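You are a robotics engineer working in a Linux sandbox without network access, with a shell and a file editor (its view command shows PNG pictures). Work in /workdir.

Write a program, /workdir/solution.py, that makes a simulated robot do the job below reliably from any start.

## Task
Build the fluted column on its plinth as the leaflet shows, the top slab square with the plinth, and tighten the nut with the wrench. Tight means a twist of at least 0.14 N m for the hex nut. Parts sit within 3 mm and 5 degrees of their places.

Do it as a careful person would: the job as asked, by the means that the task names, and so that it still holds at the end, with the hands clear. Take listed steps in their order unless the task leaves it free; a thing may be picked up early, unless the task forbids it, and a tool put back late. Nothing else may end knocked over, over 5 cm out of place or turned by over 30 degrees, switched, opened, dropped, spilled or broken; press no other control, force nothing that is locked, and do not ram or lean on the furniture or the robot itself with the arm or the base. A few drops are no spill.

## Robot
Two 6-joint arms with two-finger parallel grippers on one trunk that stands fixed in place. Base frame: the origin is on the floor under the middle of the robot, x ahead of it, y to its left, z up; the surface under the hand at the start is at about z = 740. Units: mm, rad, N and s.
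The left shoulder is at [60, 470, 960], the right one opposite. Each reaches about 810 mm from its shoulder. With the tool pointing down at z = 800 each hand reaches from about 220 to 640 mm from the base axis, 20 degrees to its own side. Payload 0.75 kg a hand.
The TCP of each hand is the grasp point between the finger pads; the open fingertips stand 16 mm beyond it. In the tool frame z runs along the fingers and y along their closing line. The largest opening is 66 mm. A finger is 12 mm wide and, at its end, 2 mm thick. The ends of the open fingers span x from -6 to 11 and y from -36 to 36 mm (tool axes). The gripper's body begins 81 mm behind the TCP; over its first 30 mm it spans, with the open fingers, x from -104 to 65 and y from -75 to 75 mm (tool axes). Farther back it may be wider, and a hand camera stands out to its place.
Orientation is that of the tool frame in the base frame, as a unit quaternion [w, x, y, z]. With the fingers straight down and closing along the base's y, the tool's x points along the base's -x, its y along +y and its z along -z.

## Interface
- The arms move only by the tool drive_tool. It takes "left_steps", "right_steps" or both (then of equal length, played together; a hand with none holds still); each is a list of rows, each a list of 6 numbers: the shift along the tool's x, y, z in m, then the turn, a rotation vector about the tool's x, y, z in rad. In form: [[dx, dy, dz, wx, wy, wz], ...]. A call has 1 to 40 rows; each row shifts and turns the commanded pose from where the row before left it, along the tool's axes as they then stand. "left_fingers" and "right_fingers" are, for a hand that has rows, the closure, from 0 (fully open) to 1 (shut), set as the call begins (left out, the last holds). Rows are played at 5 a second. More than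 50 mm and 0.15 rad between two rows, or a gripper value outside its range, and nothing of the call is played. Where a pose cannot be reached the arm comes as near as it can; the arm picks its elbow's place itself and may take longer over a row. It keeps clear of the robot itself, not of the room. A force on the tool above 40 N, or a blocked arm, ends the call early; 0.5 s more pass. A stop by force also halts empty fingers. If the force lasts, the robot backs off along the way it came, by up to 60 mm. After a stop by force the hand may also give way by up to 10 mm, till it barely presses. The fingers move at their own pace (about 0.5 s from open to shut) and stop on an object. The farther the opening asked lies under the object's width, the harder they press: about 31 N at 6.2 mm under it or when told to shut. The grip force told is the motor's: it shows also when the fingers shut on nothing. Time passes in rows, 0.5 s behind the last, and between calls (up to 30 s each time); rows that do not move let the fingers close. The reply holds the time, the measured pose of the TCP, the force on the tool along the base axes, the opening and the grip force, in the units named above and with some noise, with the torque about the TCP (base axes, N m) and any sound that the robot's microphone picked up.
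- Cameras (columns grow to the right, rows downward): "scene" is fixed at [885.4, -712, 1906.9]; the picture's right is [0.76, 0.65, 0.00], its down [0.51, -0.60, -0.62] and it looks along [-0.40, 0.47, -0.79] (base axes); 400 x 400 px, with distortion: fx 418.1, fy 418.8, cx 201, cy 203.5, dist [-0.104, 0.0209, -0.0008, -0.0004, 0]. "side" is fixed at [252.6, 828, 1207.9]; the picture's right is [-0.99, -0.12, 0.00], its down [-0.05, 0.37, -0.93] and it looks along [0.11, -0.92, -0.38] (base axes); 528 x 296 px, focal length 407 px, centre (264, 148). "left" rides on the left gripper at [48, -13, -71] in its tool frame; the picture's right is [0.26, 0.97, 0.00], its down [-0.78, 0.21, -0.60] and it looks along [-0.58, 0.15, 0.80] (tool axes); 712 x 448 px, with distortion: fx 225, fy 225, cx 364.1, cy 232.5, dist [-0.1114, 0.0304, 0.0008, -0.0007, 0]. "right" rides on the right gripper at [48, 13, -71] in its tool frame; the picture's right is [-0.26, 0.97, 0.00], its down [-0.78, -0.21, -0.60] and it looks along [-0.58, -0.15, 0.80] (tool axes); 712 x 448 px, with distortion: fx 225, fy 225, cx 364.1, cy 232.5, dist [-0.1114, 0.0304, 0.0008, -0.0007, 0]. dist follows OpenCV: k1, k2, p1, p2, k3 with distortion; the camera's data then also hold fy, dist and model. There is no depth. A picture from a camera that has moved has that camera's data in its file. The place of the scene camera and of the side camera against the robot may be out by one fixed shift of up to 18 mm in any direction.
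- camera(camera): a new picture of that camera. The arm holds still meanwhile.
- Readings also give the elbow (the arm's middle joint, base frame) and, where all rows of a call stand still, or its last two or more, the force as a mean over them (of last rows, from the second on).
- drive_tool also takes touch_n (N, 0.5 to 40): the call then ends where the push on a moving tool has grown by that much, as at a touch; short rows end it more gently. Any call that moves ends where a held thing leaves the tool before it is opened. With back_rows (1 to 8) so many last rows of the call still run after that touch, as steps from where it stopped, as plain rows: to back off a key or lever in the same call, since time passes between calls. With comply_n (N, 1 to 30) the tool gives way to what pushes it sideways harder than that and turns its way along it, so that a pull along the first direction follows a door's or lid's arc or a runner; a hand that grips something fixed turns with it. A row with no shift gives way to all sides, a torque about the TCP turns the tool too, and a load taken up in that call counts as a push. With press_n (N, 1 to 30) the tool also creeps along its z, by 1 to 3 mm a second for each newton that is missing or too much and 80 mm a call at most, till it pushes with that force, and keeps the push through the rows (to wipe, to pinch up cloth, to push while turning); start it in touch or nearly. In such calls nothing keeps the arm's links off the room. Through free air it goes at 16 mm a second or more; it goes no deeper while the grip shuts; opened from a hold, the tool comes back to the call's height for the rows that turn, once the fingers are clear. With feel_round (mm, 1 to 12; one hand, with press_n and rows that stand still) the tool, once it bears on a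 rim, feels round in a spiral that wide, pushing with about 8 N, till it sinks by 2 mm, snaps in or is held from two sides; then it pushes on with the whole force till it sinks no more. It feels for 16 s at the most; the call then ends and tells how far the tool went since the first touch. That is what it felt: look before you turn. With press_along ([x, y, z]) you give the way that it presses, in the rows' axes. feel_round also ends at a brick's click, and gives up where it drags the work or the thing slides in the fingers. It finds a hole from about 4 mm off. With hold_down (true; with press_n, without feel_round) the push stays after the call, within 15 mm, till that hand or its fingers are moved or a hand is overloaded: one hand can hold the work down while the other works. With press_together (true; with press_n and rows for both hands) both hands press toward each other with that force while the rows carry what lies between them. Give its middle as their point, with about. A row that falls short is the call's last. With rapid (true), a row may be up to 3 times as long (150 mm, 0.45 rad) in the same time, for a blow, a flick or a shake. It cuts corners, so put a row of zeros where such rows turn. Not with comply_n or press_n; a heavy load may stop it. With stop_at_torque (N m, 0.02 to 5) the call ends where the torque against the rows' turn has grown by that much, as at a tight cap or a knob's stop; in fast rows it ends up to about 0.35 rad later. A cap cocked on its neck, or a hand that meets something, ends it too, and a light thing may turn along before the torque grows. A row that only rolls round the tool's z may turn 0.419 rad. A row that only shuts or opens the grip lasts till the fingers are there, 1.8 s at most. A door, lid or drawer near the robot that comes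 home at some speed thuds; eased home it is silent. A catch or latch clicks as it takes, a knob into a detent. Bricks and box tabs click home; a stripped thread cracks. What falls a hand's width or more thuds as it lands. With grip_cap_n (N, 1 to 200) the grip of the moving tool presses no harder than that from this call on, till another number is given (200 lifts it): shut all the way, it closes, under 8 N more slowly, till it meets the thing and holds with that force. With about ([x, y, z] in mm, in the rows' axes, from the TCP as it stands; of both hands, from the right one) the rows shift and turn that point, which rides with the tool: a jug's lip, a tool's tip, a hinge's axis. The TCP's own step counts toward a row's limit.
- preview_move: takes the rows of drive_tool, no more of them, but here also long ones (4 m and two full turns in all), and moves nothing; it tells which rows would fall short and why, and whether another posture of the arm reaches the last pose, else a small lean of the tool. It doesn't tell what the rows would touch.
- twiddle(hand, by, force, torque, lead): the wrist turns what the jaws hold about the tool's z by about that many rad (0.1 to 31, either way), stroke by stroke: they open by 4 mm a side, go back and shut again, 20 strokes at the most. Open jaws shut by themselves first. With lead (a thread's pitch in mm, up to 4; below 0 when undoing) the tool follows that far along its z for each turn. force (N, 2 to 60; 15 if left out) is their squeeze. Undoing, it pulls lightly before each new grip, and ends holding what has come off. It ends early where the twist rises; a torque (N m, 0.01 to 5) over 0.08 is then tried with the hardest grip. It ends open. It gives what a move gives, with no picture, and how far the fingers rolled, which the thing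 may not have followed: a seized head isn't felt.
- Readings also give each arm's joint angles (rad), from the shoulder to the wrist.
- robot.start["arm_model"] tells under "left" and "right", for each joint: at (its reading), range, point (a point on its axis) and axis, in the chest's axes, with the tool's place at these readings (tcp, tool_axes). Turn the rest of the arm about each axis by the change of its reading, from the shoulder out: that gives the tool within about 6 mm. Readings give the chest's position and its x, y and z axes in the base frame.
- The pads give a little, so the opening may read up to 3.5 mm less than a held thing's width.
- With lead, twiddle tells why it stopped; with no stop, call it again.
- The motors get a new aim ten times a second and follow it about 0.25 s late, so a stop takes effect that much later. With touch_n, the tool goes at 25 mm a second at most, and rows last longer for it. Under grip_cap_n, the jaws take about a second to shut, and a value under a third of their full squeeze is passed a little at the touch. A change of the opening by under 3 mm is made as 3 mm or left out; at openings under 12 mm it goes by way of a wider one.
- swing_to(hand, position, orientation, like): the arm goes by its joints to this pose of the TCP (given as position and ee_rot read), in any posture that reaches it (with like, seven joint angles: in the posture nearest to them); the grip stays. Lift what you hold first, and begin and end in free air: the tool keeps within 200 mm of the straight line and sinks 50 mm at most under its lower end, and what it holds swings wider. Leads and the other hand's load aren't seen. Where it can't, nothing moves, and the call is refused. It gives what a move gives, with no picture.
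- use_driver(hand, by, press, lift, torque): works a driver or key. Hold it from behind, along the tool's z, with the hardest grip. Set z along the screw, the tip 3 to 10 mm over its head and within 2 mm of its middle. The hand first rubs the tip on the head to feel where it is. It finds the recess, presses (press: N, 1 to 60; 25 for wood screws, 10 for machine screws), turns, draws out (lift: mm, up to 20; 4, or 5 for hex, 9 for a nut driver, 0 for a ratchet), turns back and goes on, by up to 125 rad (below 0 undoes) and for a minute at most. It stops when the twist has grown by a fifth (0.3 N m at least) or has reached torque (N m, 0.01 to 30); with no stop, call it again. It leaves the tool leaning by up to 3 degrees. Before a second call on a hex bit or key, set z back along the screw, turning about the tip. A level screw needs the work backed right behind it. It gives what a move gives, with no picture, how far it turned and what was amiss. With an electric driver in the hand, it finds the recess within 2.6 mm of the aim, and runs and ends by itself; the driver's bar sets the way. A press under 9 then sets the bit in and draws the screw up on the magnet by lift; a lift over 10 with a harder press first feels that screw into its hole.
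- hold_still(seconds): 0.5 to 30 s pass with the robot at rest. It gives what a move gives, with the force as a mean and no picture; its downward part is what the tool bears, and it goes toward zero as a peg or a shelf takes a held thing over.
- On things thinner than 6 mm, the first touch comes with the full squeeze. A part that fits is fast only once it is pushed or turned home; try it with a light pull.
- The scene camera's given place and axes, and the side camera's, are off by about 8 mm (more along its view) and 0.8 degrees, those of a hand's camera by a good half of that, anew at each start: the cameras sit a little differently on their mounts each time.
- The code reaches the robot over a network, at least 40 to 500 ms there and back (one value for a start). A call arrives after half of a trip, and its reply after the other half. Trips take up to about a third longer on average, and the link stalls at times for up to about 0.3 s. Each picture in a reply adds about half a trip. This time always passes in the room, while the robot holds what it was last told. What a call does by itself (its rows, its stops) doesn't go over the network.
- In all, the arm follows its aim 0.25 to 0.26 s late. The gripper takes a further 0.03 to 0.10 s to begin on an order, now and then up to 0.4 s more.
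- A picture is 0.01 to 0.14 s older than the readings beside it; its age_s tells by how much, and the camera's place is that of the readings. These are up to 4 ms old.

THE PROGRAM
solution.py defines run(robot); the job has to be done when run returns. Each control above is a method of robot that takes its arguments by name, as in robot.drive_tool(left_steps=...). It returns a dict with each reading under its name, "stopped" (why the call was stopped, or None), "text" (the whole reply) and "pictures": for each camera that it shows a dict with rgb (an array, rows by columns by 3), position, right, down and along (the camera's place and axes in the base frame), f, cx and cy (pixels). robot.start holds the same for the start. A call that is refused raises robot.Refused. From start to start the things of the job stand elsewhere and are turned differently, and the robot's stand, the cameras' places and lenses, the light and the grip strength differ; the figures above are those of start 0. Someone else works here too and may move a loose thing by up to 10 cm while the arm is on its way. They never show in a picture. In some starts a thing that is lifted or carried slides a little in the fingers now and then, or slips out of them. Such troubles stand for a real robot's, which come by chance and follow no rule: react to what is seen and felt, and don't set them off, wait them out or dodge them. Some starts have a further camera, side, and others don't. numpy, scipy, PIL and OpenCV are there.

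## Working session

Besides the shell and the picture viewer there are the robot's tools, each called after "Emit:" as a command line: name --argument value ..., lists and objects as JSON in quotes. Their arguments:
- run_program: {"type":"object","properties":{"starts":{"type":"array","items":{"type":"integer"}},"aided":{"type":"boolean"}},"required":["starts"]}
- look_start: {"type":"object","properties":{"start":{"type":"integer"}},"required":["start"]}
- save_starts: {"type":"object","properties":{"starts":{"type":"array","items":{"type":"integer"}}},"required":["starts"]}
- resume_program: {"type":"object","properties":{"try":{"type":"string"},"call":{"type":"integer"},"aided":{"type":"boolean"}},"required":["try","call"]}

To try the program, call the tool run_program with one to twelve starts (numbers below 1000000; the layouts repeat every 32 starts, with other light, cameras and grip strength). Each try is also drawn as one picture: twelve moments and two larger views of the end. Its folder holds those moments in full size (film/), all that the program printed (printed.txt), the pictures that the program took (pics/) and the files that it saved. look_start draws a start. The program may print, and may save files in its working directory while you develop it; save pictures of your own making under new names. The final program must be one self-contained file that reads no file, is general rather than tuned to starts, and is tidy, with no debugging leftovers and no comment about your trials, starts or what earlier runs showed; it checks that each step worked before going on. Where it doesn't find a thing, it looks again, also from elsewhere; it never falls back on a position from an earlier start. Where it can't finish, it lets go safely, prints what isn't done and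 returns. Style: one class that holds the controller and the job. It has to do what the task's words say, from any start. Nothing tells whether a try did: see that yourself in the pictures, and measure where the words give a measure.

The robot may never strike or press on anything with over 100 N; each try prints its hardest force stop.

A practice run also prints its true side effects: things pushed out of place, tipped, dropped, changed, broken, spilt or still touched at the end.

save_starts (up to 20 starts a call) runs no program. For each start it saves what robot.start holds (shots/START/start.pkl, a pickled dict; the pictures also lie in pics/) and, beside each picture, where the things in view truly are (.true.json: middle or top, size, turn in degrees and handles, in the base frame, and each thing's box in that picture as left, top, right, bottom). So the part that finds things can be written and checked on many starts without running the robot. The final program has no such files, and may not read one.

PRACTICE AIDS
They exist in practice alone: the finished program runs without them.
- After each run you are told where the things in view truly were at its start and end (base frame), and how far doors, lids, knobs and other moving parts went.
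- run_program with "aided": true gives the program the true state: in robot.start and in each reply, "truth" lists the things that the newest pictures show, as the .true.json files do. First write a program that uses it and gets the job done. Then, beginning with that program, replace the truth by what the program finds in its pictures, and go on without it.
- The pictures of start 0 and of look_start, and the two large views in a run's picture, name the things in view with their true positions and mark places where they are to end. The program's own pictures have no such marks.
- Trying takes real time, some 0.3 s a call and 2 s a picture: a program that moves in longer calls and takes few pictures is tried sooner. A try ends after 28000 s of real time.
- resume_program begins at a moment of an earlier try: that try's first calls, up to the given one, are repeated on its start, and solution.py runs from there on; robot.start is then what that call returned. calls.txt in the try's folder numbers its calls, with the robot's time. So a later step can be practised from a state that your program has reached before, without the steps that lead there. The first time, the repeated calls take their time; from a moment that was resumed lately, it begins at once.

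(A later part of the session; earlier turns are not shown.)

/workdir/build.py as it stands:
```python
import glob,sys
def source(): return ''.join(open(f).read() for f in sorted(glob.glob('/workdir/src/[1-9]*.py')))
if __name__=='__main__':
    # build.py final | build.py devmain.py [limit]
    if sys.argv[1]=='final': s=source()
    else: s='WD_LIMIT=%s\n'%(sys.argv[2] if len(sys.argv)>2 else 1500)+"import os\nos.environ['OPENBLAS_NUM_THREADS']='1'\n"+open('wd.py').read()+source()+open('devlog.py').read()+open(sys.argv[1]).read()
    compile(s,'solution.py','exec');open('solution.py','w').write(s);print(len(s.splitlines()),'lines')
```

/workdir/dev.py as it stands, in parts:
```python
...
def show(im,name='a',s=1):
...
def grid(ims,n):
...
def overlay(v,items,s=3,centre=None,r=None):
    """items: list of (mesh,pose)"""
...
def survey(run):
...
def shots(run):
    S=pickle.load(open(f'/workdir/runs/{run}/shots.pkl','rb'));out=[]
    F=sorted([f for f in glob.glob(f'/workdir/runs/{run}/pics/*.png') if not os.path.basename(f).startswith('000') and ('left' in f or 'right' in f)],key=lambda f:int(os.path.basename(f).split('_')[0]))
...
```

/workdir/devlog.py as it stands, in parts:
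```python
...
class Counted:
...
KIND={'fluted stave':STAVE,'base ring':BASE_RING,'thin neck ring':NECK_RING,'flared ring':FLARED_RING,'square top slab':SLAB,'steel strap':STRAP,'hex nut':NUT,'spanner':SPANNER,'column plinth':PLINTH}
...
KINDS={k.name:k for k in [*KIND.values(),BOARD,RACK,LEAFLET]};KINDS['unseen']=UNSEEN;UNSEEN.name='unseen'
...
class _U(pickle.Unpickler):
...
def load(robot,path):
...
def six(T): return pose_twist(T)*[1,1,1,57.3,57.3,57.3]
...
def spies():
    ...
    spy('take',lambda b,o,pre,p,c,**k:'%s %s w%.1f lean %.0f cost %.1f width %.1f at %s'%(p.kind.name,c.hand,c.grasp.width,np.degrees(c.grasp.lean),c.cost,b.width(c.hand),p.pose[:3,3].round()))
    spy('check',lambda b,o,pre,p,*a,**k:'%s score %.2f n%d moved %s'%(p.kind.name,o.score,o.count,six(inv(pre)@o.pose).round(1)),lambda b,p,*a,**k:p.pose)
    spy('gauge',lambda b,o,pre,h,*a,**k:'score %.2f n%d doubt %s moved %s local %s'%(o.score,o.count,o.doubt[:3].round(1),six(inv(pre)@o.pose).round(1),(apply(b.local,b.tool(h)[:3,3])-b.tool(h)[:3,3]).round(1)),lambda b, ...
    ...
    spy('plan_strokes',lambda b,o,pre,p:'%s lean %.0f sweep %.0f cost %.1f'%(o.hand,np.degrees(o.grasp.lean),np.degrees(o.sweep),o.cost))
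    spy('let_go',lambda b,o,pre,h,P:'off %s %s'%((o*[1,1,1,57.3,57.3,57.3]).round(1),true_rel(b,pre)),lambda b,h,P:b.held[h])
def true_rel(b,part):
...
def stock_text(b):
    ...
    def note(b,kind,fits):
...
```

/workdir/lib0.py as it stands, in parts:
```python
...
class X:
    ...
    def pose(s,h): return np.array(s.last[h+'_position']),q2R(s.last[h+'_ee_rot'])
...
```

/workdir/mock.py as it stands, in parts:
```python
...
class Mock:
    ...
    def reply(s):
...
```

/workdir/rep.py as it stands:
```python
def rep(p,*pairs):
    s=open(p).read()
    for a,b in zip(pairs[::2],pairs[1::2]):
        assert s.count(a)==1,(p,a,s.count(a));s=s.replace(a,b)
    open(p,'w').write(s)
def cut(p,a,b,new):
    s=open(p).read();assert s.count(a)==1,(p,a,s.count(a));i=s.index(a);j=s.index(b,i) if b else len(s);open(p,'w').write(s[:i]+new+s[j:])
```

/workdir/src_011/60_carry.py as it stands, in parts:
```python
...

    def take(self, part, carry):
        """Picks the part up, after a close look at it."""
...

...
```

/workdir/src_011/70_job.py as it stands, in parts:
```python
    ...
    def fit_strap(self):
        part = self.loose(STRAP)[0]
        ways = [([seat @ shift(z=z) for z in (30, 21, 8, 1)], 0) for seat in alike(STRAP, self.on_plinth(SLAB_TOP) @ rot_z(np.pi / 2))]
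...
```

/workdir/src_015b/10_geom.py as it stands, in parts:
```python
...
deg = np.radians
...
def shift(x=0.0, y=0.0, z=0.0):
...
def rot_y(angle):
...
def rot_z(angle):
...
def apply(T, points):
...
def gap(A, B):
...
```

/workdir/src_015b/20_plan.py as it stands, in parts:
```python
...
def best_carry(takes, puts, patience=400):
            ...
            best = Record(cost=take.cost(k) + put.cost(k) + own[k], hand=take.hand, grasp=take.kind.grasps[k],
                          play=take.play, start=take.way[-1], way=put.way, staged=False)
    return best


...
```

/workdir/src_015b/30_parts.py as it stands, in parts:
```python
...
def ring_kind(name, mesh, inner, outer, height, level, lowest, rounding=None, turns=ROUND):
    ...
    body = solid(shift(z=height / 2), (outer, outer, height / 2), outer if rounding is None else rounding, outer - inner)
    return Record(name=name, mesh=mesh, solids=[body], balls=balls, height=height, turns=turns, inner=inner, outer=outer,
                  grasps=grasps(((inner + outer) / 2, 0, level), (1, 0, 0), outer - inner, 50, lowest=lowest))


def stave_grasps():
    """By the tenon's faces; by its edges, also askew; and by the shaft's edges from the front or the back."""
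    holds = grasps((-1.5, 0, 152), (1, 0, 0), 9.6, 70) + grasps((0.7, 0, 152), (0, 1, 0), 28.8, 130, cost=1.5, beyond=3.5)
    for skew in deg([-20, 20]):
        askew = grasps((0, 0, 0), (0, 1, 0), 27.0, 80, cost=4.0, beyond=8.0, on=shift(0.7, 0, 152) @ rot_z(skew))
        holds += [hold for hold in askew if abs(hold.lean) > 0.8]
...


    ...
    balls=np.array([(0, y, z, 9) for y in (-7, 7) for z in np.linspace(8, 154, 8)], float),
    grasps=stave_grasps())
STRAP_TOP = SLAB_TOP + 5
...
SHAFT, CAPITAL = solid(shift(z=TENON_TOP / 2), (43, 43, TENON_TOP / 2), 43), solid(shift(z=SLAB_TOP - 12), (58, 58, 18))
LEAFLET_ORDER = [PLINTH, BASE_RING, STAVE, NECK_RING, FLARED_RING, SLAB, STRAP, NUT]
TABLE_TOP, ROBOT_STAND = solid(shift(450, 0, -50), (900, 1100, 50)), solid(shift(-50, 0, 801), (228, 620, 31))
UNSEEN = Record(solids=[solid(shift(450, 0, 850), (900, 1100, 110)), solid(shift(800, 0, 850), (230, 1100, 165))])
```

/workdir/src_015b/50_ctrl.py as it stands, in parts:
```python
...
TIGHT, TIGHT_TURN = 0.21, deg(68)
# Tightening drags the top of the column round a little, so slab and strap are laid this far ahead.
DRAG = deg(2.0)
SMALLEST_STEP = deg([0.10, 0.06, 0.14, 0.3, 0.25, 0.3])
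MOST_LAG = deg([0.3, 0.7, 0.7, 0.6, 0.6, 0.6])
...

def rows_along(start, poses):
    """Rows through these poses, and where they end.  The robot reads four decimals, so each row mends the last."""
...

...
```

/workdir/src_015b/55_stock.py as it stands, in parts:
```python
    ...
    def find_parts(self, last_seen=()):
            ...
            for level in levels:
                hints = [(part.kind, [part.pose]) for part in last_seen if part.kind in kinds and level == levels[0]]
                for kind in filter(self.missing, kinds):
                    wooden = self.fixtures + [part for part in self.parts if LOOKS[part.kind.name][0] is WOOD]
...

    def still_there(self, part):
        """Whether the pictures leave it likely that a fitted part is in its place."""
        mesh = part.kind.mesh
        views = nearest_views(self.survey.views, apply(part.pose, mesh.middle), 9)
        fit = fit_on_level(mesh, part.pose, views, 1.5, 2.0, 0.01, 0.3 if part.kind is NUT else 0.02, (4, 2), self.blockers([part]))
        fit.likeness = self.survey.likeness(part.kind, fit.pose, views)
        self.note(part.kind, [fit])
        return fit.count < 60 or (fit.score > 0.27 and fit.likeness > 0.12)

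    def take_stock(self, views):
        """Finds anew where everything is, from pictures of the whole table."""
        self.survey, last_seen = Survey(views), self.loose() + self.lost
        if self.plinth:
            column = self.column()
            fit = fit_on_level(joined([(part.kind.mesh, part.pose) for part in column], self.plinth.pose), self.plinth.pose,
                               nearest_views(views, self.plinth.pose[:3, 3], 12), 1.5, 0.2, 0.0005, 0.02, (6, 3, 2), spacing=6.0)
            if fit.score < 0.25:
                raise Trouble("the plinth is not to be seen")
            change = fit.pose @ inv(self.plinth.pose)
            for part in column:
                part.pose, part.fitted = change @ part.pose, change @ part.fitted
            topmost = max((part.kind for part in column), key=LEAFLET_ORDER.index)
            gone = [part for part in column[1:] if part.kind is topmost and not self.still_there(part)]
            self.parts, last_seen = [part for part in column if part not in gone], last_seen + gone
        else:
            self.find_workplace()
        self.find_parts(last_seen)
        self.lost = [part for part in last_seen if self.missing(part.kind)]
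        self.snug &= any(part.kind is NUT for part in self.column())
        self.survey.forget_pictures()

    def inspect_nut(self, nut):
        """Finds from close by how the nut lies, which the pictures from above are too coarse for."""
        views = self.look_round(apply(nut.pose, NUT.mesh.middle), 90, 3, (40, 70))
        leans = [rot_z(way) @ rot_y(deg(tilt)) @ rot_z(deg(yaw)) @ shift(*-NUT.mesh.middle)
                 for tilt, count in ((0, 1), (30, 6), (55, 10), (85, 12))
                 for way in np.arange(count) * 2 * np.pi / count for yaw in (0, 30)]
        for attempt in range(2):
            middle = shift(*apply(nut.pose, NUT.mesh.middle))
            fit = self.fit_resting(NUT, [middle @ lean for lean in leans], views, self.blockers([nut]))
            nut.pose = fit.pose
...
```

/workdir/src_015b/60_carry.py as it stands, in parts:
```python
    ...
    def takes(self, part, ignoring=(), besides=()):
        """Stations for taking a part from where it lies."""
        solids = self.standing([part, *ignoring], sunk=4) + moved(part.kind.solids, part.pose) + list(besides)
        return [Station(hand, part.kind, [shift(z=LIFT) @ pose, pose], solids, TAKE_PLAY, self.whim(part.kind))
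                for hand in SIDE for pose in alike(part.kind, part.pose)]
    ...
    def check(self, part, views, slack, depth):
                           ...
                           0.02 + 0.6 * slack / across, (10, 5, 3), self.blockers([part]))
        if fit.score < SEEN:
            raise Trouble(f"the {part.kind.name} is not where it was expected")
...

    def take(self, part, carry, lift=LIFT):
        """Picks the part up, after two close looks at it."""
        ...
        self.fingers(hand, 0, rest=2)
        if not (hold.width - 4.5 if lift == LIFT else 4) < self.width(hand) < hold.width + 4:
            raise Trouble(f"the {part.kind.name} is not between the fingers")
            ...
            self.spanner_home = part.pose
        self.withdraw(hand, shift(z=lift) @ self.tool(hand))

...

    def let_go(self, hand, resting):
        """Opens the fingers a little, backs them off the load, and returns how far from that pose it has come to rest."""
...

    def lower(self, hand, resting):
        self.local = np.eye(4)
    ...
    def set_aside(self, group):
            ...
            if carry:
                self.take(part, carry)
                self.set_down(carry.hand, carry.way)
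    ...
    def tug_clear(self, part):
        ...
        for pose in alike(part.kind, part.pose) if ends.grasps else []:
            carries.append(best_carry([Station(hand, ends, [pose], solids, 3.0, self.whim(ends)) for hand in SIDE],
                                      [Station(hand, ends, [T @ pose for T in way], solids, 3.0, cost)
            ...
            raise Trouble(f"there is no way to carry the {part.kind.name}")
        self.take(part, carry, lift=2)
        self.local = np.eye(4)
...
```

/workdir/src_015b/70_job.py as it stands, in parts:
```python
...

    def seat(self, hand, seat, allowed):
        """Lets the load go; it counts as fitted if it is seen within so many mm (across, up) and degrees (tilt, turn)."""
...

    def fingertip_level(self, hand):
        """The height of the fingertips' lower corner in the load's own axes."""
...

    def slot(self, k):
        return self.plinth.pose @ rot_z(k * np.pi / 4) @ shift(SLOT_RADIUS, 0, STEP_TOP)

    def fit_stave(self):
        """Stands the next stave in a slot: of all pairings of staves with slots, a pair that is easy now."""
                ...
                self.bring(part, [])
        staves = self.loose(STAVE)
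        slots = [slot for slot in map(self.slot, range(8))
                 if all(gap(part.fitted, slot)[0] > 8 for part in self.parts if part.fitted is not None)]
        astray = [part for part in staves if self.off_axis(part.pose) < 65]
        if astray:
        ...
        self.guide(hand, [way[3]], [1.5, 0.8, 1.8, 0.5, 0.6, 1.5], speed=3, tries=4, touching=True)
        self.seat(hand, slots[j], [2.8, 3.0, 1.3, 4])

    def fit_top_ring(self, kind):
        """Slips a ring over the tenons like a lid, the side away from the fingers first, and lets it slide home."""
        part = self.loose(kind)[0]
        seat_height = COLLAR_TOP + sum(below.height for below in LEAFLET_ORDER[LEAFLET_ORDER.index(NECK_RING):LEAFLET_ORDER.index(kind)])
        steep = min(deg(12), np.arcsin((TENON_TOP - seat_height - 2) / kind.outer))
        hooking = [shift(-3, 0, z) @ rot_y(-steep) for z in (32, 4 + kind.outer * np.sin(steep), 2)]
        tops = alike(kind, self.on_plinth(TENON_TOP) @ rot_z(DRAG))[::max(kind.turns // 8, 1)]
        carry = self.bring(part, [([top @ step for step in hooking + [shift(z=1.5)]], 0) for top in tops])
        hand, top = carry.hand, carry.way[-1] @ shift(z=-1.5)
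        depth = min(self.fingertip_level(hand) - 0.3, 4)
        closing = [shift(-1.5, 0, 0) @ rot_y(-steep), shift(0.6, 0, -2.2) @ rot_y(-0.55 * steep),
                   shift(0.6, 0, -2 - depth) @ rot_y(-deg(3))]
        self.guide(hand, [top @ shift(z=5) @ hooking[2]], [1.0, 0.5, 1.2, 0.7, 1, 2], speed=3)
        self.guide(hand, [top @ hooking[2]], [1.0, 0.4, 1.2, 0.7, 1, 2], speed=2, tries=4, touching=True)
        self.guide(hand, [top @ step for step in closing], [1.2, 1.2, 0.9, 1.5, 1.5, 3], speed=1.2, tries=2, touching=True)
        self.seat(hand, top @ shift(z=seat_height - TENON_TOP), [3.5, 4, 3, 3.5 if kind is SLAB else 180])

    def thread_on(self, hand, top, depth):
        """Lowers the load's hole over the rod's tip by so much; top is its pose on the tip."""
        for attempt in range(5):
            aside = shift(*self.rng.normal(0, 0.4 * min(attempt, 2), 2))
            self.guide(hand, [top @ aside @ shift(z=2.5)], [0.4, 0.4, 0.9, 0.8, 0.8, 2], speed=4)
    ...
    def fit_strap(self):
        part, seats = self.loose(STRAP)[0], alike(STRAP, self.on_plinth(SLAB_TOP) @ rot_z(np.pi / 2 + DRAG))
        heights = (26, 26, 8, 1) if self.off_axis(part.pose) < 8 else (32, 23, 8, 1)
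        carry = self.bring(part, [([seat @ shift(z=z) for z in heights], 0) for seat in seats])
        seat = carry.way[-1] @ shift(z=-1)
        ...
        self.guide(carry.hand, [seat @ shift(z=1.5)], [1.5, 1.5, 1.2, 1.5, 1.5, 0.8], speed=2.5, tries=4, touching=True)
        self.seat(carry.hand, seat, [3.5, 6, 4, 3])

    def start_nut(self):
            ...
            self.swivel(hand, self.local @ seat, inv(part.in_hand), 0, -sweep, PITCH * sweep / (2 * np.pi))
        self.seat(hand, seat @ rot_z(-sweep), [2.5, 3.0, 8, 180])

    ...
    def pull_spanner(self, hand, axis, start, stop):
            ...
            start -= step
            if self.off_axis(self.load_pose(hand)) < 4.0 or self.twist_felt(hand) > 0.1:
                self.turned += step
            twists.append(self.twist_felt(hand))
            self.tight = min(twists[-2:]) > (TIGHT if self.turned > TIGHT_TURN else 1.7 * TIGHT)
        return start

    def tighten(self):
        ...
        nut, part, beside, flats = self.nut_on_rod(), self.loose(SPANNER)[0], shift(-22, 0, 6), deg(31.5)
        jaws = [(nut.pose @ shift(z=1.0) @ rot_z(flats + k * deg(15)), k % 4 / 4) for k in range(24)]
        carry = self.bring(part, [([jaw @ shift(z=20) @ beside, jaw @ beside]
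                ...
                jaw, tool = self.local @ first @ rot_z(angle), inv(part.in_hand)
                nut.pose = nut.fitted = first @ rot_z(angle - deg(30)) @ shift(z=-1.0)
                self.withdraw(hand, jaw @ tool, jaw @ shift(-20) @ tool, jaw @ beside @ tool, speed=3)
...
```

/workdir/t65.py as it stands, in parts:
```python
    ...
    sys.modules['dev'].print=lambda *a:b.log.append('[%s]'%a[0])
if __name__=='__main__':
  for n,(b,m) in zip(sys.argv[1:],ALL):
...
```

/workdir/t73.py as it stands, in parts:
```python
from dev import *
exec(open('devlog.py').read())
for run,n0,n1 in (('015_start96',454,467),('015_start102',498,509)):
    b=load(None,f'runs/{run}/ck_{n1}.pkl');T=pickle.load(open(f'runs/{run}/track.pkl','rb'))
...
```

```bash
cd /workdir && cat > t74.py <<'E'
from dev import *
exec(open('devlog.py').read())
import re
def at(run,n,V=None,cache={}):
    if run not in cache: cache.clear();cache[run]=(shots(run),pickle.load(open(f'runs/{run}/shots.pkl','rb')))
    V,S=cache[run];i=[s['n'] for s in S].index(n)
    ck=max(int(f.split('_')[-1][:-4]) for f in glob.glob(f'runs/{run}/ck_*.pkl') if int(f.split('_')[-1][:-4])<n)
    if ck==0: ck=min(c for c in (int(f.split('_')[-1][:-4]) for f in glob.glob(f'runs/{run}/ck_*.pkl')) if c)
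    b=load(None,f'runs/{run}/ck_{ck}.pkl');b.parts=[];b.held={h:None for h in SIDE}
    for nme,P,ih,h,ft in S[i]['parts']:
        p=Part(KINDS[nme],P);p.in_hand=ih;p.fitted=ft;b.parts.append(p)
        if h: b.held[h[0]]=p
    b.plinth=b.parts[0];import copy;return b,copy.copy(V[i])
if __name__=='__main__':
  for s in sys.argv[1:]:
    run='015_start'+s;step=None
    for l in open(f'runs/{run}/log.txt'):
        if l.startswith('----'): step=l.split("['")[-1].split("'")[0]
        if ' let_go ' in l and 'stave' not in step:
            n=int(l.split()[0]);b,v=at(run,n);P=[p for p in b.loose() if b.off_axis(p.pose)<10]
            if not P: continue
            p=P[0];v.move(inv(b.sight(v)))
            f=best_fit(p.kind.mesh,[p.pose],[v],[1.2,1.2,1.5,.02,.02,.04],b.blockers([p]))
            print(s,n,p.kind.name,'score %.2f n%d'%(f.score,f.count),six(inv(p.pose)@f.pose).round(1),l.split('TRUE')[-1].strip())
E
for s in "96 97 98" "99 101 102" "104 109 113" "115 116 124"; do python3 t74.py $s > v/o_${s%% *}.txt 2>&1 & done; wait; cat v/o_96.txt v/o_99.txt v/o_104.txt v/o_115.txt | sed -E 's/ +/ /g' | sort -k3,4 -s | cut -c1-120
```

```text
96 91 base ring score 0.69 n299 [-1. -0.4 0.3 -0.1 0.2 0.4] [ 1. 0. 34.] r1.0 az0 yaw 121.0 tilt 0
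97 94 base ring score 0.56 n349 [ 0.9 -0.5 0.3 -0.2 -0.2 -1.1] [-1. 0. 34.] r1.0 az180 yaw 167.0 tilt 0
98 97 base ring score 0.46 n297 [-0.1 -0.5 -2. 2.6 -2. 0.5] [-3. 1. 36.] r3.2 az162 yaw 13.0 tilt 2
98 194 base ring score 0.68 n319 [-0.3 -1.2 0.2 -0.2 -0.1 -0.2] [ 0. 0. 34.] r0.0 az0 yaw 66.0 tilt 0
99 94 base ring score 0.63 n346 [ 0.2 -1.2 0.1 -0.1 0.3 -0.6] [ 1. 0. 34.] r1.0 az0 yaw -143.0 tilt 0
101 100 base ring score 0.67 n363 [ 0.5 -0.8 0.8 -0.4 -0.1 0.7] [-1. 1. 34.] r1.4 az135 yaw 103.0 tilt 0
102 101 base ring score 0.60 n361 [-0. 0.9 -0.2 -0.1 0.2 0.3] [ 0. 0. 34.] r0.0 az0 yaw -157.0 tilt 0
104 94 base ring score 0.71 n290 [ 0.2 -1. -0.1 -0.2 0.3 -0.9] [ 0. 1. 34.] r1.0 az90 yaw 53.0 tilt 0
109 101 base ring score 0.63 n378 [-0.8 0.3 -0.1 -0.4 0.3 -0.8] [ 0. 0. 34.] r0.0 az0 yaw 78.0 tilt 0
113 95 base ring score 0.67 n327 [ 0.5 -0.7 1.5 0.9 1.1 -0.4] [-1. 0. 35.] r1.0 az180 yaw 101.0 tilt 2
115 97 base ring score 0.61 n362 [ 0.1 1.1 -0.5 0.1 0.3 0.1] [ 0. 0. 34.] r0.0 az0 yaw 176.0 tilt 0
116 99 base ring score 0.67 n314 [ 0.2 -0.7 0.1 0.2 -0.2 -0.8] [ 0. 1. 34.] r1.0 az90 yaw 70.0 tilt 0
124 93 base ring score 0.63 n348 [-0.1 0.3 0. -0.2 0.3 -0.2] [ 0. 0. 34.] r0.0 az0 yaw -5.0 tilt 0
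98 489 flared ring score 0.70 n144 [ 0.1 -0.9 -0.9 1.5 0. 0.3] [ 0. -1. 171.] r1.0 az-90 yaw -160.0 tilt 0
101 438 flared ring score 0.76 n177 [-0. -0.3 -0.8 0.4 -0.2 -0.1] [ -1. 0. 171.] r1.0 az180 yaw -141.0 tilt 0
109 514 flared ring score 0.71 n240 [ 0.1 0.6 -1.3 1.7 0.5 -0.7] [ 0. 0. 171.] r0.0 az0 yaw -100.0 tilt 0
116 892 flared ring score 0.20 n200 [ 1.2 0.5 -1.9 -0.4 0.3 0.3] [ 1. 0. 199.] r1.0 az0 yaw -8.0 tilt 1
116 917 flared ring score 0.66 n171 [ 0.3 4.5 -1.5 -5.1 1.7 0.4] [ -4. -5. 170.] r6.4 az-129 yaw -77.0 tilt 9
98 463 neck ring score 0.83 n124 [ 0.3 0.7 -0.2 1.2 0. 0.9] [ 1. -1. 158.] r1.4 az-45 yaw -29.0 tilt 0
101 328 neck ring score 0.85 n121 [-0.3 0.6 -1. 0.8 0.2 -0.4] [ -1. 0. 158.] r1.0 az180 yaw -140.0 tilt 0
104 465 neck ring score 0.34 n124 [ 0.4 0.5 -1.2 0.9 1.4 1. ] [ -3. -6. 178.] r6.7 az-117 yaw -146.0 tilt 29
109 486 neck ring score 0.75 n135 [-0.2 1.1 -0.9 -0. 0. -0. ] [ 0. 0. 158.] r0.0 az0 yaw -129.0 tilt 0
116 508 neck ring score 0.59 n71 [-1.7 -1.6 2.7 2. -0.8 -0.2] [ -2. -1. 182.] r2.2 az-153 yaw -130.0 tilt 17
116 869 neck ring score 0.54 n93 [ 0.6 -2.5 1.4 -0.3 0.5 0.1] [ -4. -5. 183.] r6.4 az-129 yaw -12.0 tilt 28
124 331 neck ring score 0.55 n82 [-1.4 2.8 3.5 -1.2 0.3 0.2] [ -1. -1. 182.] r1.4 az-135 yaw 2.0 tilt 18
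98 675 nut score 0.74 n80 [ 0.5 -0.5 -0.5 -0.4 0.1 0.6] [ 0. 0. 208.] r0.0 az0 yaw -150.0 tilt 0
101 683 nut score 0.83 n77 [ 0.6 0.6 -0. 0.6 0. 1.2] [ 0. 0. 208.] r0.0 az0 yaw -149.0 tilt 0
109 600 nut score 0.75 n74 [ 0.5 -0.2 -1.5 0.4 -0.4 -0.6] [ 0. 0. 208.] r0.0 az0 yaw -105.0 tilt 0
98 620 strap score 0.80 n118 [-0.1 0.2 1.4 0.3 0.8 0.2] [ 0. 0. 195.] r0.0 az0 yaw 92.0 tilt 0
101 644 strap score 0.80 n117 [ 0.3 0.2 -0.2 -0.3 0.8 0. ] [ -1. 0. 195.] r1.0 az180 yaw 92.0 tilt 0
109 561 strap score 0.81 n124 [ 0.6 -0.7 0.5 0. 0. 0.3] [ 1. -1. 195.] r1.4 az-45 yaw -88.0 tilt 0
98 509 top slab score 0.74 n215 [ 0.9 -0.1 -0.4 -0.6 0.5 -0. ] [ 0. -1. 186.] r1.0 az-90 yaw 2.0 tilt 0
101 459 top slab score 0.73 n291 [ 0.3 -0.8 -1. -0.5 0.3 0.5] [ -1. 0. 186.] r1.0 az180 yaw 3.0 tilt 0
109 536 top slab score 0.58 n295 [-0.1 -0.3 -1. -0.7 0.4 -0.3] [ 0. -1. 186.] r1.0 az-90 yaw -88.0 tilt 0
```

```bash
cd /workdir && cat > e1.py <<'E'
from rep import *
rep('src/30_parts.py',
"""LEAFLET_ORDER = [PLINTH, BASE_RING, STAVE, NECK_RING, FLARED_RING, SLAB, STRAP, NUT]
""","""LEAFLET_ORDER = [PLINTH, BASE_RING, STAVE, NECK_RING, FLARED_RING, SLAB, STRAP, NUT]
TOP_RINGS = LEAFLET_ORDER[3:6]
# Tightening drags the top of the column round a little, so slab and strap are laid this far ahead.
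DRAG = deg(2.0)
# A part's place on the plinth, and how far off it may seem when it is seated: along x, y and z (mm), tilt and turn (degrees).
SEATS = {BASE_RING.name: (shift(z=PLINTH_TOP), [2.2, 2.2, 1.3, 1.05, 12]),
         STAVE.name: (shift(SLOT_RADIUS, 0, STEP_TOP), [3, 5.5, 8, 2.5, 8]),
         NECK_RING.name: (shift(z=COLLAR_TOP), [3, 3, 3, 3.5, 12]),
         FLARED_RING.name: (shift(z=COLLAR_TOP + NECK_RING.height), [3, 3, 3, 3.5, 12]),
         SLAB.name: (shift(z=SLAB_TOP - SLAB.height) @ rot_z(DRAG), [3, 3, 3, 3, 4.5]),
         STRAP.name: (shift(z=SLAB_TOP) @ rot_z(np.pi / 2 + DRAG), [3.5, 3.5, 4, 4, 3]),
         NUT.name: (shift(z=ROD_TOP - 4.7), [2.5, 2.5, 3, 12, 31])}
""",
"""    grasps=stave_grasps())""","""    grasps=stave_grasps(),
    tugs=[hold for face, depth in ((-1, 4.0), (1, 5.4)) for along in (15, 62, 110) for skew in deg([0, -40, 40])
          for hold in grasps((0, 0, -depth), (0, 1, 0), 51.0 if skew else 31.2, 60, 3 * abs(skew),
                             on=shift(z=along) @ rot_y(-face * np.pi / 2) @ rot_z(skew))])""",
"""    return Record(name=name, mesh=mesh, solids=[body], balls=balls, height=height, turns=turns, inner=inner, outer=outer,
                  grasps=grasps(((inner + outer) / 2, 0, level), (1, 0, 0), outer - inner, 50, lowest=lowest))""",
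"""    holds = [hold for rise, cost in ((0, 0), (3.5, 4))
             for hold in grasps(((inner + outer) / 2, 0, level + rise), (1, 0, 0), outer - inner, 50, cost, lowest=lowest + rise)]
    return Record(name=name, mesh=mesh, solids=[body], balls=balls, height=height, turns=turns, inner=inner, outer=outer, grasps=holds)""",
"28.8, 130, cost=1.5, beyond=3.5)","28.8, 130, cost=2.5, beyond=3.5)",
"27.0, 80, cost=4.0, beyond=8.0","27.0, 80, cost=4.5, beyond=8.0",
)
rep('src/50_ctrl.py',"""# Tightening drags the top of the column round a little, so slab and strap are laid this far ahead.
DRAG = deg(2.0)
""","""# Stages of slipping a ring over the tenons: the arc of their rim that it covers (degrees from the fingers), and which way
# and how far (mm) it is pushed meanwhile.  Rolling passes one side at a time; the slab has no room to tilt enough for that.
ROLLING = [(105, 255, 180, 7), (90, 270, 180, 6), (90, 270, 55, 3), (45, 270, 50, 3), (45, 270, -50, 3), (45, 315, -50, 3), (45, 315, 0, 3)]
STRAIGHT = [(110, 250, 180, 3), (90, 270, 180, 1.5), (48, 312, 0, 0.6)]
""",
"""def rows_along(""","""def dipped(kind, start, stop, toward=0, push=0, steepest=15):
    \"\"\"A top ring's pose from the middle of the tenons' tops, tilted so that it covers their rim between two angles (degrees).\"\"\"
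    low, hinge = rot_z(deg(start + stop) / 2 - np.pi), -kind.inner * np.cos(deg(stop - start) / 2)
    room = TENON_TOP - SEATS[kind.name][0][2, 3] - 2
    tilt = min(deg(steepest), np.arcsin(room / max(kind.outer + hinge, room)))
    return shift(*circle(push, 1, deg(toward))[0]) @ low @ shift(hinge) @ rot_y(-tilt) @ shift(-hinge) @ inv(low)


def rows_along(""")
cut('src/70_job.py',"    def seat(self, hand, seat, allowed):","    def fingertip_level(",'''    def seats(self, kind):
        """The empty places in the column for parts of this kind."""
        place = SEATS[kind.name][0]
        if kind is not STAVE:
            return alike(kind, self.plinth.pose @ place)
        slots = [self.plinth.pose @ rot_z(k * np.pi / 4) @ place for k in range(8)]
        return [slot for slot in slots if all(gap(part.fitted, slot)[0] > 8 for part in self.column())]

    def note_if_seated(self, part):
        """Counts a part as fitted if it was seen in a place of its kind; the nut may be anywhere down the thread."""
        for seat in self.seats(part.kind):
            if part.kind is NUT:
                seat = seat @ shift(z=np.clip(part.pose[2, 3] - seat[2, 3], STRAP_TOP - ROD_TOP + 4.7, 0))
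            off = inv(seat) @ part.pose
            if (np.abs([*off[:3, 3], *np.degrees([np.arccos(min(off[2, 2], 1)), heading(off)])]) < SEATS[part.kind.name][1]).all():
                part.fitted, part.pose = seat, seat @ rot_z(heading(off) * (part.kind is not STAVE))
                return

    def askew(self, kind):
        """The poses in which a top ring may hang on the tenons, caught on one of them."""
        return [self.on_plinth(TENON_TOP) @ rot_z(way) @ dipped(kind, 15, 345, 180, 3, steepest)
                for way in deg(np.arange(0, 360, 30)) for steepest in (15, 25)] if kind in TOP_RINGS else []

    def seat(self, hand, seat):
        """Lets the load go over its place and looks whether it has come to rest there."""
        part = self.held[hand]
        self.let_go(hand, seat, self.askew(part.kind))
        self.note_if_seated(part)

    def fit_base_ring(self):
        part = self.loose(BASE_RING)[0]
        heights = (32, 32, 7, 3) if self.off_axis(part.pose) < 25 else (205, 32, 110, 7, 3)
        carry = self.bring(part, [([seat @ shift(z=z) for z in heights], 0) for seat in self.seats(BASE_RING)])
        hand, seat = carry.hand, carry.way[-1] @ shift(z=-3)
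        self.guide(hand, [seat @ shift(z=9)], [1.5, 1.5, 1.5, 1, 1, 5], tries=2)
        self.gauge(hand)
        self.guide(hand, [seat @ shift(z=6.5)], [0.4, 0.4, 1.0, 0.7, 0.7, 5], speed=2)
        drop = max(STEP_TOP - PLINTH_TOP + 0.3 - self.fingertip_level(hand), 1)
        self.guide(hand, [seat @ shift(z=drop)], [0.6, 0.6, 1.2, 1.5, 1.5, 5], speed=2, tries=3, touching=True)
        self.seat(hand, seat)

''')
rep('src/70_job.py','''    def slot(self, k):
        return self.plinth.pose @ rot_z(k * np.pi / 4) @ shift(SLOT_RADIUS, 0, STEP_TOP)

''','',
'''        staves = self.loose(STAVE)
        slots = [slot for slot in map(self.slot, range(8))
                 if all(gap(part.fitted, slot)[0] > 8 for part in self.parts if part.fitted is not None)]
''','''        staves, slots = self.loose(STAVE), self.seats(STAVE)
''',
"self.seat(hand, slots[j], [2.8, 3.0, 1.3, 4])","self.seat(hand, slots[j])",
"part, seats = self.loose(STRAP)[0], alike(STRAP, self.on_plinth(SLAB_TOP) @ rot_z(np.pi / 2 + DRAG))","part = self.loose(STRAP)[0]",
"for z in heights], 0) for seat in seats])","for z in heights], 0) for seat in self.seats(STRAP)])",
"self.seat(carry.hand, seat, [3.5, 6, 4, 3])","self.seat(carry.hand, seat)",
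"self.seat(hand, seat @ rot_z(-sweep), [2.5, 3.0, 8, 180])","self.seat(hand, seat @ rot_z(-sweep))",
'''            if self.off_axis(self.load_pose(hand)) < 4.0 or self.twist_felt(hand) > 0.1:
                self.turned += step
            twists.append(self.twist_felt(hand))
''','''            twists.append(self.twist_felt(hand))
            self.turned += step * (twists[-1] > 0.03)
''',
"nut.pose @ shift(z=1.0) @ rot_z(flats","nut.pose @ rot_z(flats",
"first @ rot_z(angle - deg(30)) @ shift(z=-1.0)","first @ rot_z(angle - deg(30))",
)
cut('src/70_job.py',"    def fit_top_ring(","    def thread_on(",'''    def fit_top_ring(self, kind):
        """Slips a ring over the tenons like a lid, the side away from the fingers first, and lets it slide home."""
        stages = [dipped(kind, *stage) for stage in (STRAIGHT if kind is SLAB else ROLLING)]
        above = shift(z=4 - apply(stages[0], kind.mesh.points)[:, 2].min()) @ stages[0]
        rise = shift(z=TENON_TOP - SEATS[kind.name][0][2, 3])
        carry = self.bring(self.loose(kind)[0], [([seat @ rise @ step for step in [shift(z=20) @ above, above, *stages, shift(z=1.5)]], 0)
                                                 for seat in self.seats(kind)[::max(kind.turns // 8, 1)]])
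        hand, top = carry.hand, carry.way[-1] @ shift(z=-1.5)
        home = shift(0.6 if kind is SLAB else 3, 0, -6.3) @ rot_y(-deg(3))
        for attempt in range(4):
            self.guide(hand, [top @ stages[0]], [1.2, 0.6, 1.2, 0.7, 1, 2], speed=2.5, tries=5, touching=True)
            self.guide(hand, [top @ step for step in stages[1:] + [home]], [1.2, 1.5, 1.0, 1.5, 1.5, 2], speed=1.5, tries=2, touching=True)
            self.gauge(hand)
            rim = apply(inv(top) @ self.load_pose(hand), at_height(circle(kind.inner), 0))
            if rim[:, 2].max() < -2.0:
                return self.seat(hand, top @ inv(rise))
            self.guide(hand, [top @ shift(z=6) @ stages[-1], top @ above], [3, 3, 3, 2, 2, 3], speed=3, tries=0)
            self.gauge(hand)
        raise Trouble(f"the {kind.name} does not go over the tenons")

''')
cut('src/60_carry.py',"    def let_go(","    def lower(",'''    def let_go(self, hand, resting, mishaps=()):
        """Opens the fingers a little, backs them off the load, and finds where it has come to rest: as meant, or near a mishap."""
        part, released = self.held[hand], self.load_pose(hand)
        self.release(hand, resting)
        view = self.picture(hand)
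        view.move(inv(self.sight(view)))
        starts = [between(resting, released, share) for share in np.linspace(0, 1, int(gap(resting, released)[0] / 6) + 2)]
        fit = best_fit(part.kind.mesh, starts + list(mishaps), [view], [1.2, 1.2, 1.5, 0.02, 0.02, 0.04], self.blockers([part]))
        if fit.score < (0.6 if len(mishaps) else 0.3):
            raise Trouble(f"the {part.kind.name} did not stay where it was put")
        part.pose = fit.pose

''')
cut('src/55_stock.py',"    def still_there(","    def inspect_nut(",'''    def still_there(self, part):
        """Whether the pictures leave it likely that a fitted part is in its place."""
        kind = part.kind
        views = nearest_views(self.survey.views, apply(part.pose, kind.mesh.middle), 9)
        fit = fit_on_level(kind.mesh, part.pose, views, 1.5, 2.0, 0.01, 0.3 if kind is NUT else 0.02, (4, 2), self.blockers([part]))
        fit.likeness = self.survey.likeness(kind, fit.pose, views)
        self.note(kind, [fit])
        return fit.count < 60 or (fit.score > (0.27 if kind in (STAVE, NUT) else 0.47) and fit.likeness > (0.6 if kind is STAVE else 0.12))

    def check_column(self, views):
        """Finds the column again and takes from it, from the top down, the parts that are not surely there; returns them."""
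        column, gone = self.column(), []
        fit = fit_on_level(joined([(part.kind.mesh, part.pose) for part in column], self.plinth.pose), self.plinth.pose,
                           nearest_views(views, self.plinth.pose[:3, 3], 12), 1.5, 0.2, 0.0005, 0.02, (6, 3, 2), spacing=6.0)
        if fit.score < 0.25:
            raise Trouble("the plinth is not to be seen")
        change, self.parts = fit.pose @ inv(self.plinth.pose), column
        for part in column:
            part.pose, part.fitted = change @ part.pose, change @ part.fitted
        for kind in LEAFLET_ORDER[:0:-1]:
            gone += [part for part in self.parts if part.kind is kind and not self.still_there(part)]
            self.parts = [part for part in column if part not in gone]
            if any(part.kind is kind for part in self.parts):
                break
        return gone

    def take_stock(self, views):
        """Finds anew where everything is, from pictures of the whole table."""
        self.survey, last_seen = Survey(views), self.loose() + self.lost
        if self.plinth:
            last_seen += self.check_column(views)
        else:
            self.find_workplace()
        self.find_parts(last_seen)
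        for kind in LEAFLET_ORDER[1:]:
            for part in self.loose(kind):
                self.note_if_seated(part)
            if self.loose(kind) or self.missing(kind):
                break
        self.lost = [part for part in last_seen if self.missing(part.kind)]
        self.snug &= any(part.kind is NUT for part in self.column())
        self.survey.forget_pictures()

''')
rep('src/55_stock.py',"""                hints = [(part.kind, [part.pose]) for part in last_seen if part.kind in kinds and level == levels[0]]
""","""                hints = [(part.kind, [part.pose] + self.askew(part.kind) * int(self.off_axis(part.pose) < 15))
                         for part in last_seen if part.kind in kinds and level == levels[0]]
""")
rep('devlog.py',"""lambda b,o,pre,h,P:'off %s %s'%((o*[1,1,1,57.3,57.3,57.3]).round(1),true_rel(b,pre)),lambda b,h,P:b.held[h])""",
"""lambda b,o,pre,h,P,*a:'off %s %s'%(six(inv(P)@pre.pose).round(1),true_rel(b,pre)),lambda b,h,*a:b.held[h])""")
E
python3 e1.py && grep -n "def heading" -A4 src/10_geom.py && grep -n "class Record" -A8 src/10_geom.py; grep -n "Record" src/10_geom.py | head -3
cat > t75.py <<'E'
from t74 import *
ims=[]
for s,n in ((104,465),(116,508),(116,869),(124,331),(116,917),(116,892),(101,328),(109,486),(98,463),(109,514),(109,536),(101,459)):
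    b,v=at(f'015_start{s}',n);p=[p for p in b.loose() if b.off_axis(p.pose)<10][0];v.move(inv(b.sight(v)));t=time.time()
    f=best_fit(p.kind.mesh,[p.pose,p.pose@shift(z=8)]+b.askew(p.kind),[v],[1.2,1.2,1.5,.02,.02,.04],b.blockers([p]))
    o=inv(p.pose)@f.pose;p.pose=f.pose;b.note_if_seated(p)
    print(s,n,p.kind.name,'score %.2f n%d'%(f.score,f.count),o[:3,3].round(1),'tilt %.0f'%np.degrees(np.arccos(o[2,2])),p.fitted is not None,'%.1fs'%(time.time()-t))
    ims.append(overlay(v,[(p.kind.mesh,f.pose)],1.0*1 and 1)[0:448,100:612])
show(grid(ims[:6],3))
E
python3 t75.py
```

```text
99:def heading(T):
100-    return np.arctan2(T[1, 0], T[0, 0])
101-
102-
103-DOWN = rot_y(np.pi)
5:from types import SimpleNamespace as Record
104 465 neck ring score 0.55 n233 [-0.3 -2.  21.4] tilt 25 False 0.3s
116 508 neck ring score 0.76 n169 [ 0.3  0.4 23.8] tilt 15 False 0.3s
116 869 neck ring score 0.55 n171 [ 1.3  0.4 20.7] tilt 25 False 0.3s
124 331 neck ring score 0.68 n191 [-0.4 -0.3 23.4] tilt 17 False 0.3s
116 917 flared ring score 0.55 n212 [ 2.5  3.9 12.3] tilt 18 False 0.3s
116 892 flared ring score 0.40 n233 [ 0.3  2.2 17.5] tilt 13 False 0.3s
101 328 neck ring score 0.85 n121 [-0.3  0.6 -1. ] tilt 1 True 0.3s
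109 486 neck ring score 0.75 n135 [-0.2  1.1 -0.9] tilt 0 True 0.3s
98 463 neck ring score 0.83 n124 [ 0.3  0.7 -0.2] tilt 1 True 0.3s
109 514 flared ring score 0.71 n240 [ 0.1  0.6 -1.3] tilt 2 True 0.4s
109 536 top slab score 0.58 n295 [-0.1 -0.3 -1. ] tilt 1 True 0.4s
101 459 top slab score 0.72 n292 [ 0.4 -0.8 -0.7] tilt 1 True 0.4s
```

```bash
cd /workdir && python3 - <<'E'
from rep import *
rep('src/60_carry.py',"if fit.score < (0.6 if len(mishaps) else 0.3):","if fit.score < SEEN:")
E
cat > t76.py <<'E'
from t74 import *
s,n0=sys.argv[1],int(sys.argv[2]);run='015_start'+s
cks=sorted(int(f.split('_')[-1][:-4]) for f in glob.glob(f'runs/{run}/ck_*.pkl'));n1=min(c for c in cks if c>n0)
V=[v for v in shots(run) if n0<v.n<=n1][:20];b=load(None,f'runs/{run}/ck_{n0}.pkl')
for p in b.parts: p.in_hand=None
b.held={h:None for h in SIDE}
def note(kind,fits):
    if len(fits)==1 and kind is not STAVE: print('  ',kind.name,'score %.2f n%d like %.2f'%(fits[0].score,fits[0].count,getattr(fits[0],'likeness',-1)),end=';')
b.note=note;t=time.time();b.take_stock(V);print();print(s,n0,len(V),'%.0fs'%(time.time()-t),stock_text(b))
T={}
for v in V:
    for t in v.truth: T[t['name']]=t
for p in b.loose():
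    if b.off_axis(p.pose)<30:
        t=[t for k,t in T.items() if KIND.get(k) is p.kind][0]
        print(p.kind.name,apply(inv(b.G),apply(p.pose,p.kind.mesh.middle)).round(1),'tilt %.0f'%np.degrees(np.arccos(p.pose[2,2])),'TRUE',t['centre'],t['tilt'])
        if p.kind in TOP_RINGS:
            c=b.route(p,[]);print('   route',c and (c.hand,np.degrees(c.grasp.lean),c.cost,(c.start@c.grasp.tool@shift(*TIP))[:3,3]-b.plinth.pose[:3,3]))
E
for s in 104 116 124 115 101; do echo -n "$s: "; grep "in doubt" runs/015_start$s/log.txt | awk '{printf "%s ",$2}'; echo; done
```

```text
104: 0 465 533 599 666 732 
116: 0 508 576 643 709 775 917 
124: 0 331 399 465 531 597 
115: 0 186 281 380 481 560 
101: 0 341 470 553 
```

```bash
cd /workdir && nproc; for a in "104 465" "116 508" "124 331" "115 281" "101 341" "101 553" "116 917"; do python3 t76.py $a > "v/o_${a// /_}.txt" 2>&1 & done; wait; for a in 104_465 116_508 124_331 115_281 101_341 101_553 116_917; do sed -E 's/ +/ /g' v/o_$a.txt | cut -c1-330; done
```

```text
2
 flared ring score 0.84 n689 like 0.87; top slab score 0.82 n1056 like 0.95; neck ring score 0.25 n561 like 0.41; flared ring score 0.84 n690 like 0.87; neck ring score 0.18 n550 like 0.15; neck ring score 0.02 n729 like 0.31; neck ring score 0.18 n544 like 0.14; neck ring score 0.22 n691 like 0.21; top slab score 0.82 n1056 lik
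104 465 20 25s fitted 10 missing ['neck ring'] | flared[489, -155, 748] top sl[488, -337, 748] spanne[286, 93, 759] strap[374, 139, 755]/ nut[349, 19, 747]
 flared ring score 0.85 n765 like 0.89; neck ring score 0.66 n641 like 0.58; top slab score 0.75 n856 like 0.93; flared ring score 0.84 n768 like 0.89; neck ring score 0.15 n619 like 0.13; neck ring score 0.15 n613 like 0.13; neck ring score 0.26 n609 like 0.23; neck ring score 0.01 n9 like 0.18; top slab score 0.75 n856 like 0.
116 508 20 24s fitted 10 missing [] | flared[506, -319, 747] top sl[483, -524, 746] neck r[465, -108, 920]/ spanne[284, -56, 758] strap[455, -201, 742] nut[336, -152, 759]
neck ring [ 463.3 -111. 922.5] tilt 18 TRUE [463.0, -111.0, 922.0] 17
 route ('left', np.float64(-50.0), np.float64(12.56292616431053), array([ 36.84, 12.54, 200.13]))
 flared ring score 0.80 n824 like 0.89; top slab score 0.78 n996 like 0.80; neck ring score 0.62 n719 like 0.57; flared ring score 0.80 n824 like 0.89; neck ring score 0.25 n660 like 0.21; neck ring score 0.24 n654 like 0.20; neck ring score 0.01 n10 like 0.20; neck ring score 0.11 n614 like 0.19; top slab score 0.78 n996 like 0
124 331 20 24s fitted 10 missing [] | flared[521, -167, 748] top sl[483, -328, 747] neck r[469, 33, 922]/ spanne[289, 87, 761] strap[627, 124, 743] nut[340, -7, 757]/
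neck ring [463.9 38.7 921.1] tilt 19 TRUE [464.0, 39.0, 922.0] 18
 route ('left', np.float64(-40.0), np.float64(7.333956222522866), array([ 39.97, 7.88, 193.45]))
 base ring score 0.41 n971 like 0.66; neck ring score 0.83 n704 like 0.81; flared ring score 0.82 n805 like 0.89; top slab score 0.77 n1012 like 0.95; base ring score 0.43 n983 like 0.71; base ring score 0.43 n1059 like 0.73; flared ring score 0.82 n811 like 0.89; neck ring score 0.82 n706 like 0.81; top slab score 0.77 n1012 li
115 281 20 39s fitted 1 missing [] | stave[679, 324, 823] stave[284, 154, 822] stave[315, 216, 822] neck r[342, -414, 746] flared[609, -216, 750] top sl[492, -407, 748] base r[517, -5, 776] spanne[333, 37, 761] strap[392, 60, 760]/ stave[279, -183, 747] stave[622, 6, 763]/ stave[607, 118, 755]/ stave[584, 144, 765]/ stave[459, 9
base ring [517.3 -0.8 775. ] tilt 0 TRUE [511.0, 0.0, 783.0] 11
 neck ring score 0.64 n392 like 0.47; flared ring score 0.88 n758 like 0.92; top slab score 0.82 n899 like 0.92; flared ring score 0.86 n778 like 0.92; top slab score 0.82 n899 like 0.92; strap score 0.77 n425 like 0.86; strap score 0.77 n425 like 0.86; strap score 0.77 n425 like 0.86; strap score 0.77 n425 like 0.86; strap scor
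101 341 20 18s fitted 11 missing [] | flared[502, -236, 748] top sl[455, -467, 747] spanne[233, -11, 760] strap[366, -296, 742] nut[289, -91, 742]
 top slab score 0.66 n1133 like 0.93; strap score 0.80 n382 like 0.94; strap score 0.81 n351 like 0.85; strap score 0.81 n351 like 0.85; strap score 0.81 n351 like 0.85; strap score 0.37 n381 like 0.44; nut score 0.61 n195 like 0.65; nut score 0.61 n194 like 0.64;
101 553 20 15s fitted 13 missing [] | spanne[233, -11, 759] strap[376, -282, 743] nut[289, -91, 747]
Traceback (most recent call last):
 File "/workdir/t76.py", line 3, in <module>
 cks=sorted(int(f.split('_')[-1][:-4]) for f in glob.glob(f'runs/{run}/ck_*.pkl'));n1=min(c for c in cks if c>n0)
 ~~~^^^^^^^^^^^^^^^^^^^^^^^^
ValueError: min() iterable argument is empty
```

```bash
cd /workdir && python3 - <<'E'
from rep import *
cut('src/70_job.py',"    def askew(","    def seat(",'''    def askew(self, kind):
        """The poses in which a top ring may hang on the tenons, caught on one of them."""
        room = (TENON_TOP - SEATS[kind.name][0][2, 3]) / (2 * kind.inner) if kind in TOP_RINGS else 0
        return [self.on_plinth(TENON_TOP) @ rot_z(way) @ shift(0.5 - kind.inner, 0, -1.85 * kind.inner * np.sin(tilt)) @ rot_y(-tilt) @ shift(kind.inner)
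                for way in deg(np.arange(0, 360, 30)) for tilt in (0.62 * room, room) if room]

''')
rep('src/60_carry.py',"starts + list(mishaps)","starts + list(mishaps)")
E
python3 t75.py | head -6; python3 t76.py 104 465 | sed -E 's/ +/ /g' | cut -c1-250
```

```text
104 465 neck ring score 0.63 n249 [ 1.2 -3.5 20.6] tilt 29 False 0.3s
116 508 neck ring score 0.76 n165 [ 0.2  0.3 23.8] tilt 16 False 0.3s
116 869 neck ring score 0.58 n171 [ 0.8  1.4 21.9] tilt 28 False 0.3s
124 331 neck ring score 0.68 n191 [-0.4 -0.3 23.4] tilt 17 False 0.3s
116 917 flared ring score 0.55 n206 [ 2.   3.9 11.5] tilt 19 False 0.3s
116 892 flared ring score 0.48 n234 [ 3.7 -1.7 20.4] tilt 9 False 0.3s
 flared ring score 0.84 n689 like 0.87; top slab score 0.82 n1056 like 0.95; neck ring score 0.62 n625 like 0.54; flared ring score 0.84 n690 like 0.87; neck ring score 0.18 n550 like 0.15; neck ring score 0.02 n729 like 0.31; neck ring score 0.18 n5
104 465 20 7s fitted 10 missing [] | flared[489, -155, 748] top sl[488, -337, 748] neck r[466, 38, 918]/ spanne[286, 93, 759] strap[374, 139, 755]/ nut[349, 19, 747]
neck ring [461.9 34.3 918.5] tilt 30 TRUE [462.0, 34.0, 918.0] 29
 route ('right', np.float64(-40.0), np.float64(5.842602419844326), array([ 1.78, 31.8 , 200.99]))
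```

```bash
cd /workdir && python3 - <<'E'
from rep import *
rep('src/20_plan.py',"play=take.play, start=take.way[-1], way=put.way, staged=False)","play=take.play, start=take.way[-1], lift=(take.way[0] - take.way[-1])[2, 3], way=put.way, staged=False)")
rep('src/60_carry.py','''        """Stations for taking a part from where it lies."""
''','''        """Stations for taking a part from where it lies; a ring that hangs on the tenons has to rise farther."""
        lift = LIFT * (2 if part.kind in TOP_RINGS and self.off_axis(part.pose) < 20 else 1)
''',"[Station(hand, part.kind, [shift(z=LIFT) @ pose, pose], solids, TAKE_PLAY","[Station(hand, part.kind, [shift(z=lift) @ pose, pose], solids, TAKE_PLAY",
"def take(self, part, carry, lift=LIFT):","def take(self, part, carry):",
"hold.width - 4.5 if lift == LIFT else 4","hold.width - 4.5 if carry.lift > 10 else 4",
"self.withdraw(hand, shift(z=lift) @ self.tool(hand))","self.withdraw(hand, shift(z=carry.lift) @ self.tool(hand))",
"[Station(hand, ends, [pose], solids, 3.0, self.whim(ends)) for hand in SIDE]","[Station(hand, ends, [shift(z=2) @ pose, pose], solids, 3.0, self.whim(ends)) for hand in SIDE]",
"self.take(part, carry, lift=2)","self.take(part, carry)")
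E
cat > t77.py <<'E'
from mock import *
def from_ck(run,n):
    b=load(None,f'runs/{run}/ck_{n}.pkl');m=Mock([]);b.robot=Counted(m);b.reply=m.reply();b.rest_error=lambda h,q,r:np.zeros(6)
    STAND.update(NOMINAL);b.errors={h:e*0 for h,e in b.errors.items()}
    for h in SIDE: b.command[h]=b.read_joints(h);b.aim[h]=forward(h,b.command[h]);b.held[h]=None;b.trail[h]=[]
    tk=b.take
    def take(p,c,**k): m.next_width=c.grasp.width;print('  take',p.kind.name,apply(p.pose,p.kind.mesh.middle).round(),c.hand,'w',c.grasp.width,'lean %.0f cost %.1f lift %.0f'%(np.degrees(c.grasp.lean),c.cost,c.lift),'->',apply(c.way[-1],p.kind.mesh.middle).round());tk(p,c,**k)
    b.take=take;return b,m
if __name__=='__main__':
  for run,n in (('015_start96',537),('015_start102',676)):
    b,m=from_ck(run,n);p=[p for p in b.loose(STAVE)];print([(apply(q.pose,STAVE.mesh.middle).round(),q.pose[:3,2].round(2),q.pose[2,0].round(1)) for q in p]);t=time.time()
    try: b.fit_stave();print('fitted',len(b.column()))
    except Trouble as e: print(e)
    print('%.0fs'%(time.time()-t))
E
python3 t77.py
```

```text
[(array([712.,  85., 746.]), array([0.93, 0.37, 0.  ]), np.float64(1.0))]
  take stave [712.  85. 746.] left w 51.0 lean -50 cost 30.6 lift 2 -> [628. 119. 746.]
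the stave is not where it was expected
12s
[(array([674., 222., 747.]), array([-0.14, -0.99, -0.  ]), np.float64(-1.0)), (array([531., 275., 769.]), array([ 1., -0.,  0.]), np.float64(1.0))]
  take stave [674. 222. 747.] left w 51.0 lean -50 cost 23.6 lift 2 -> [674. 272. 747.]
the stave is not where it was expected
10s
```

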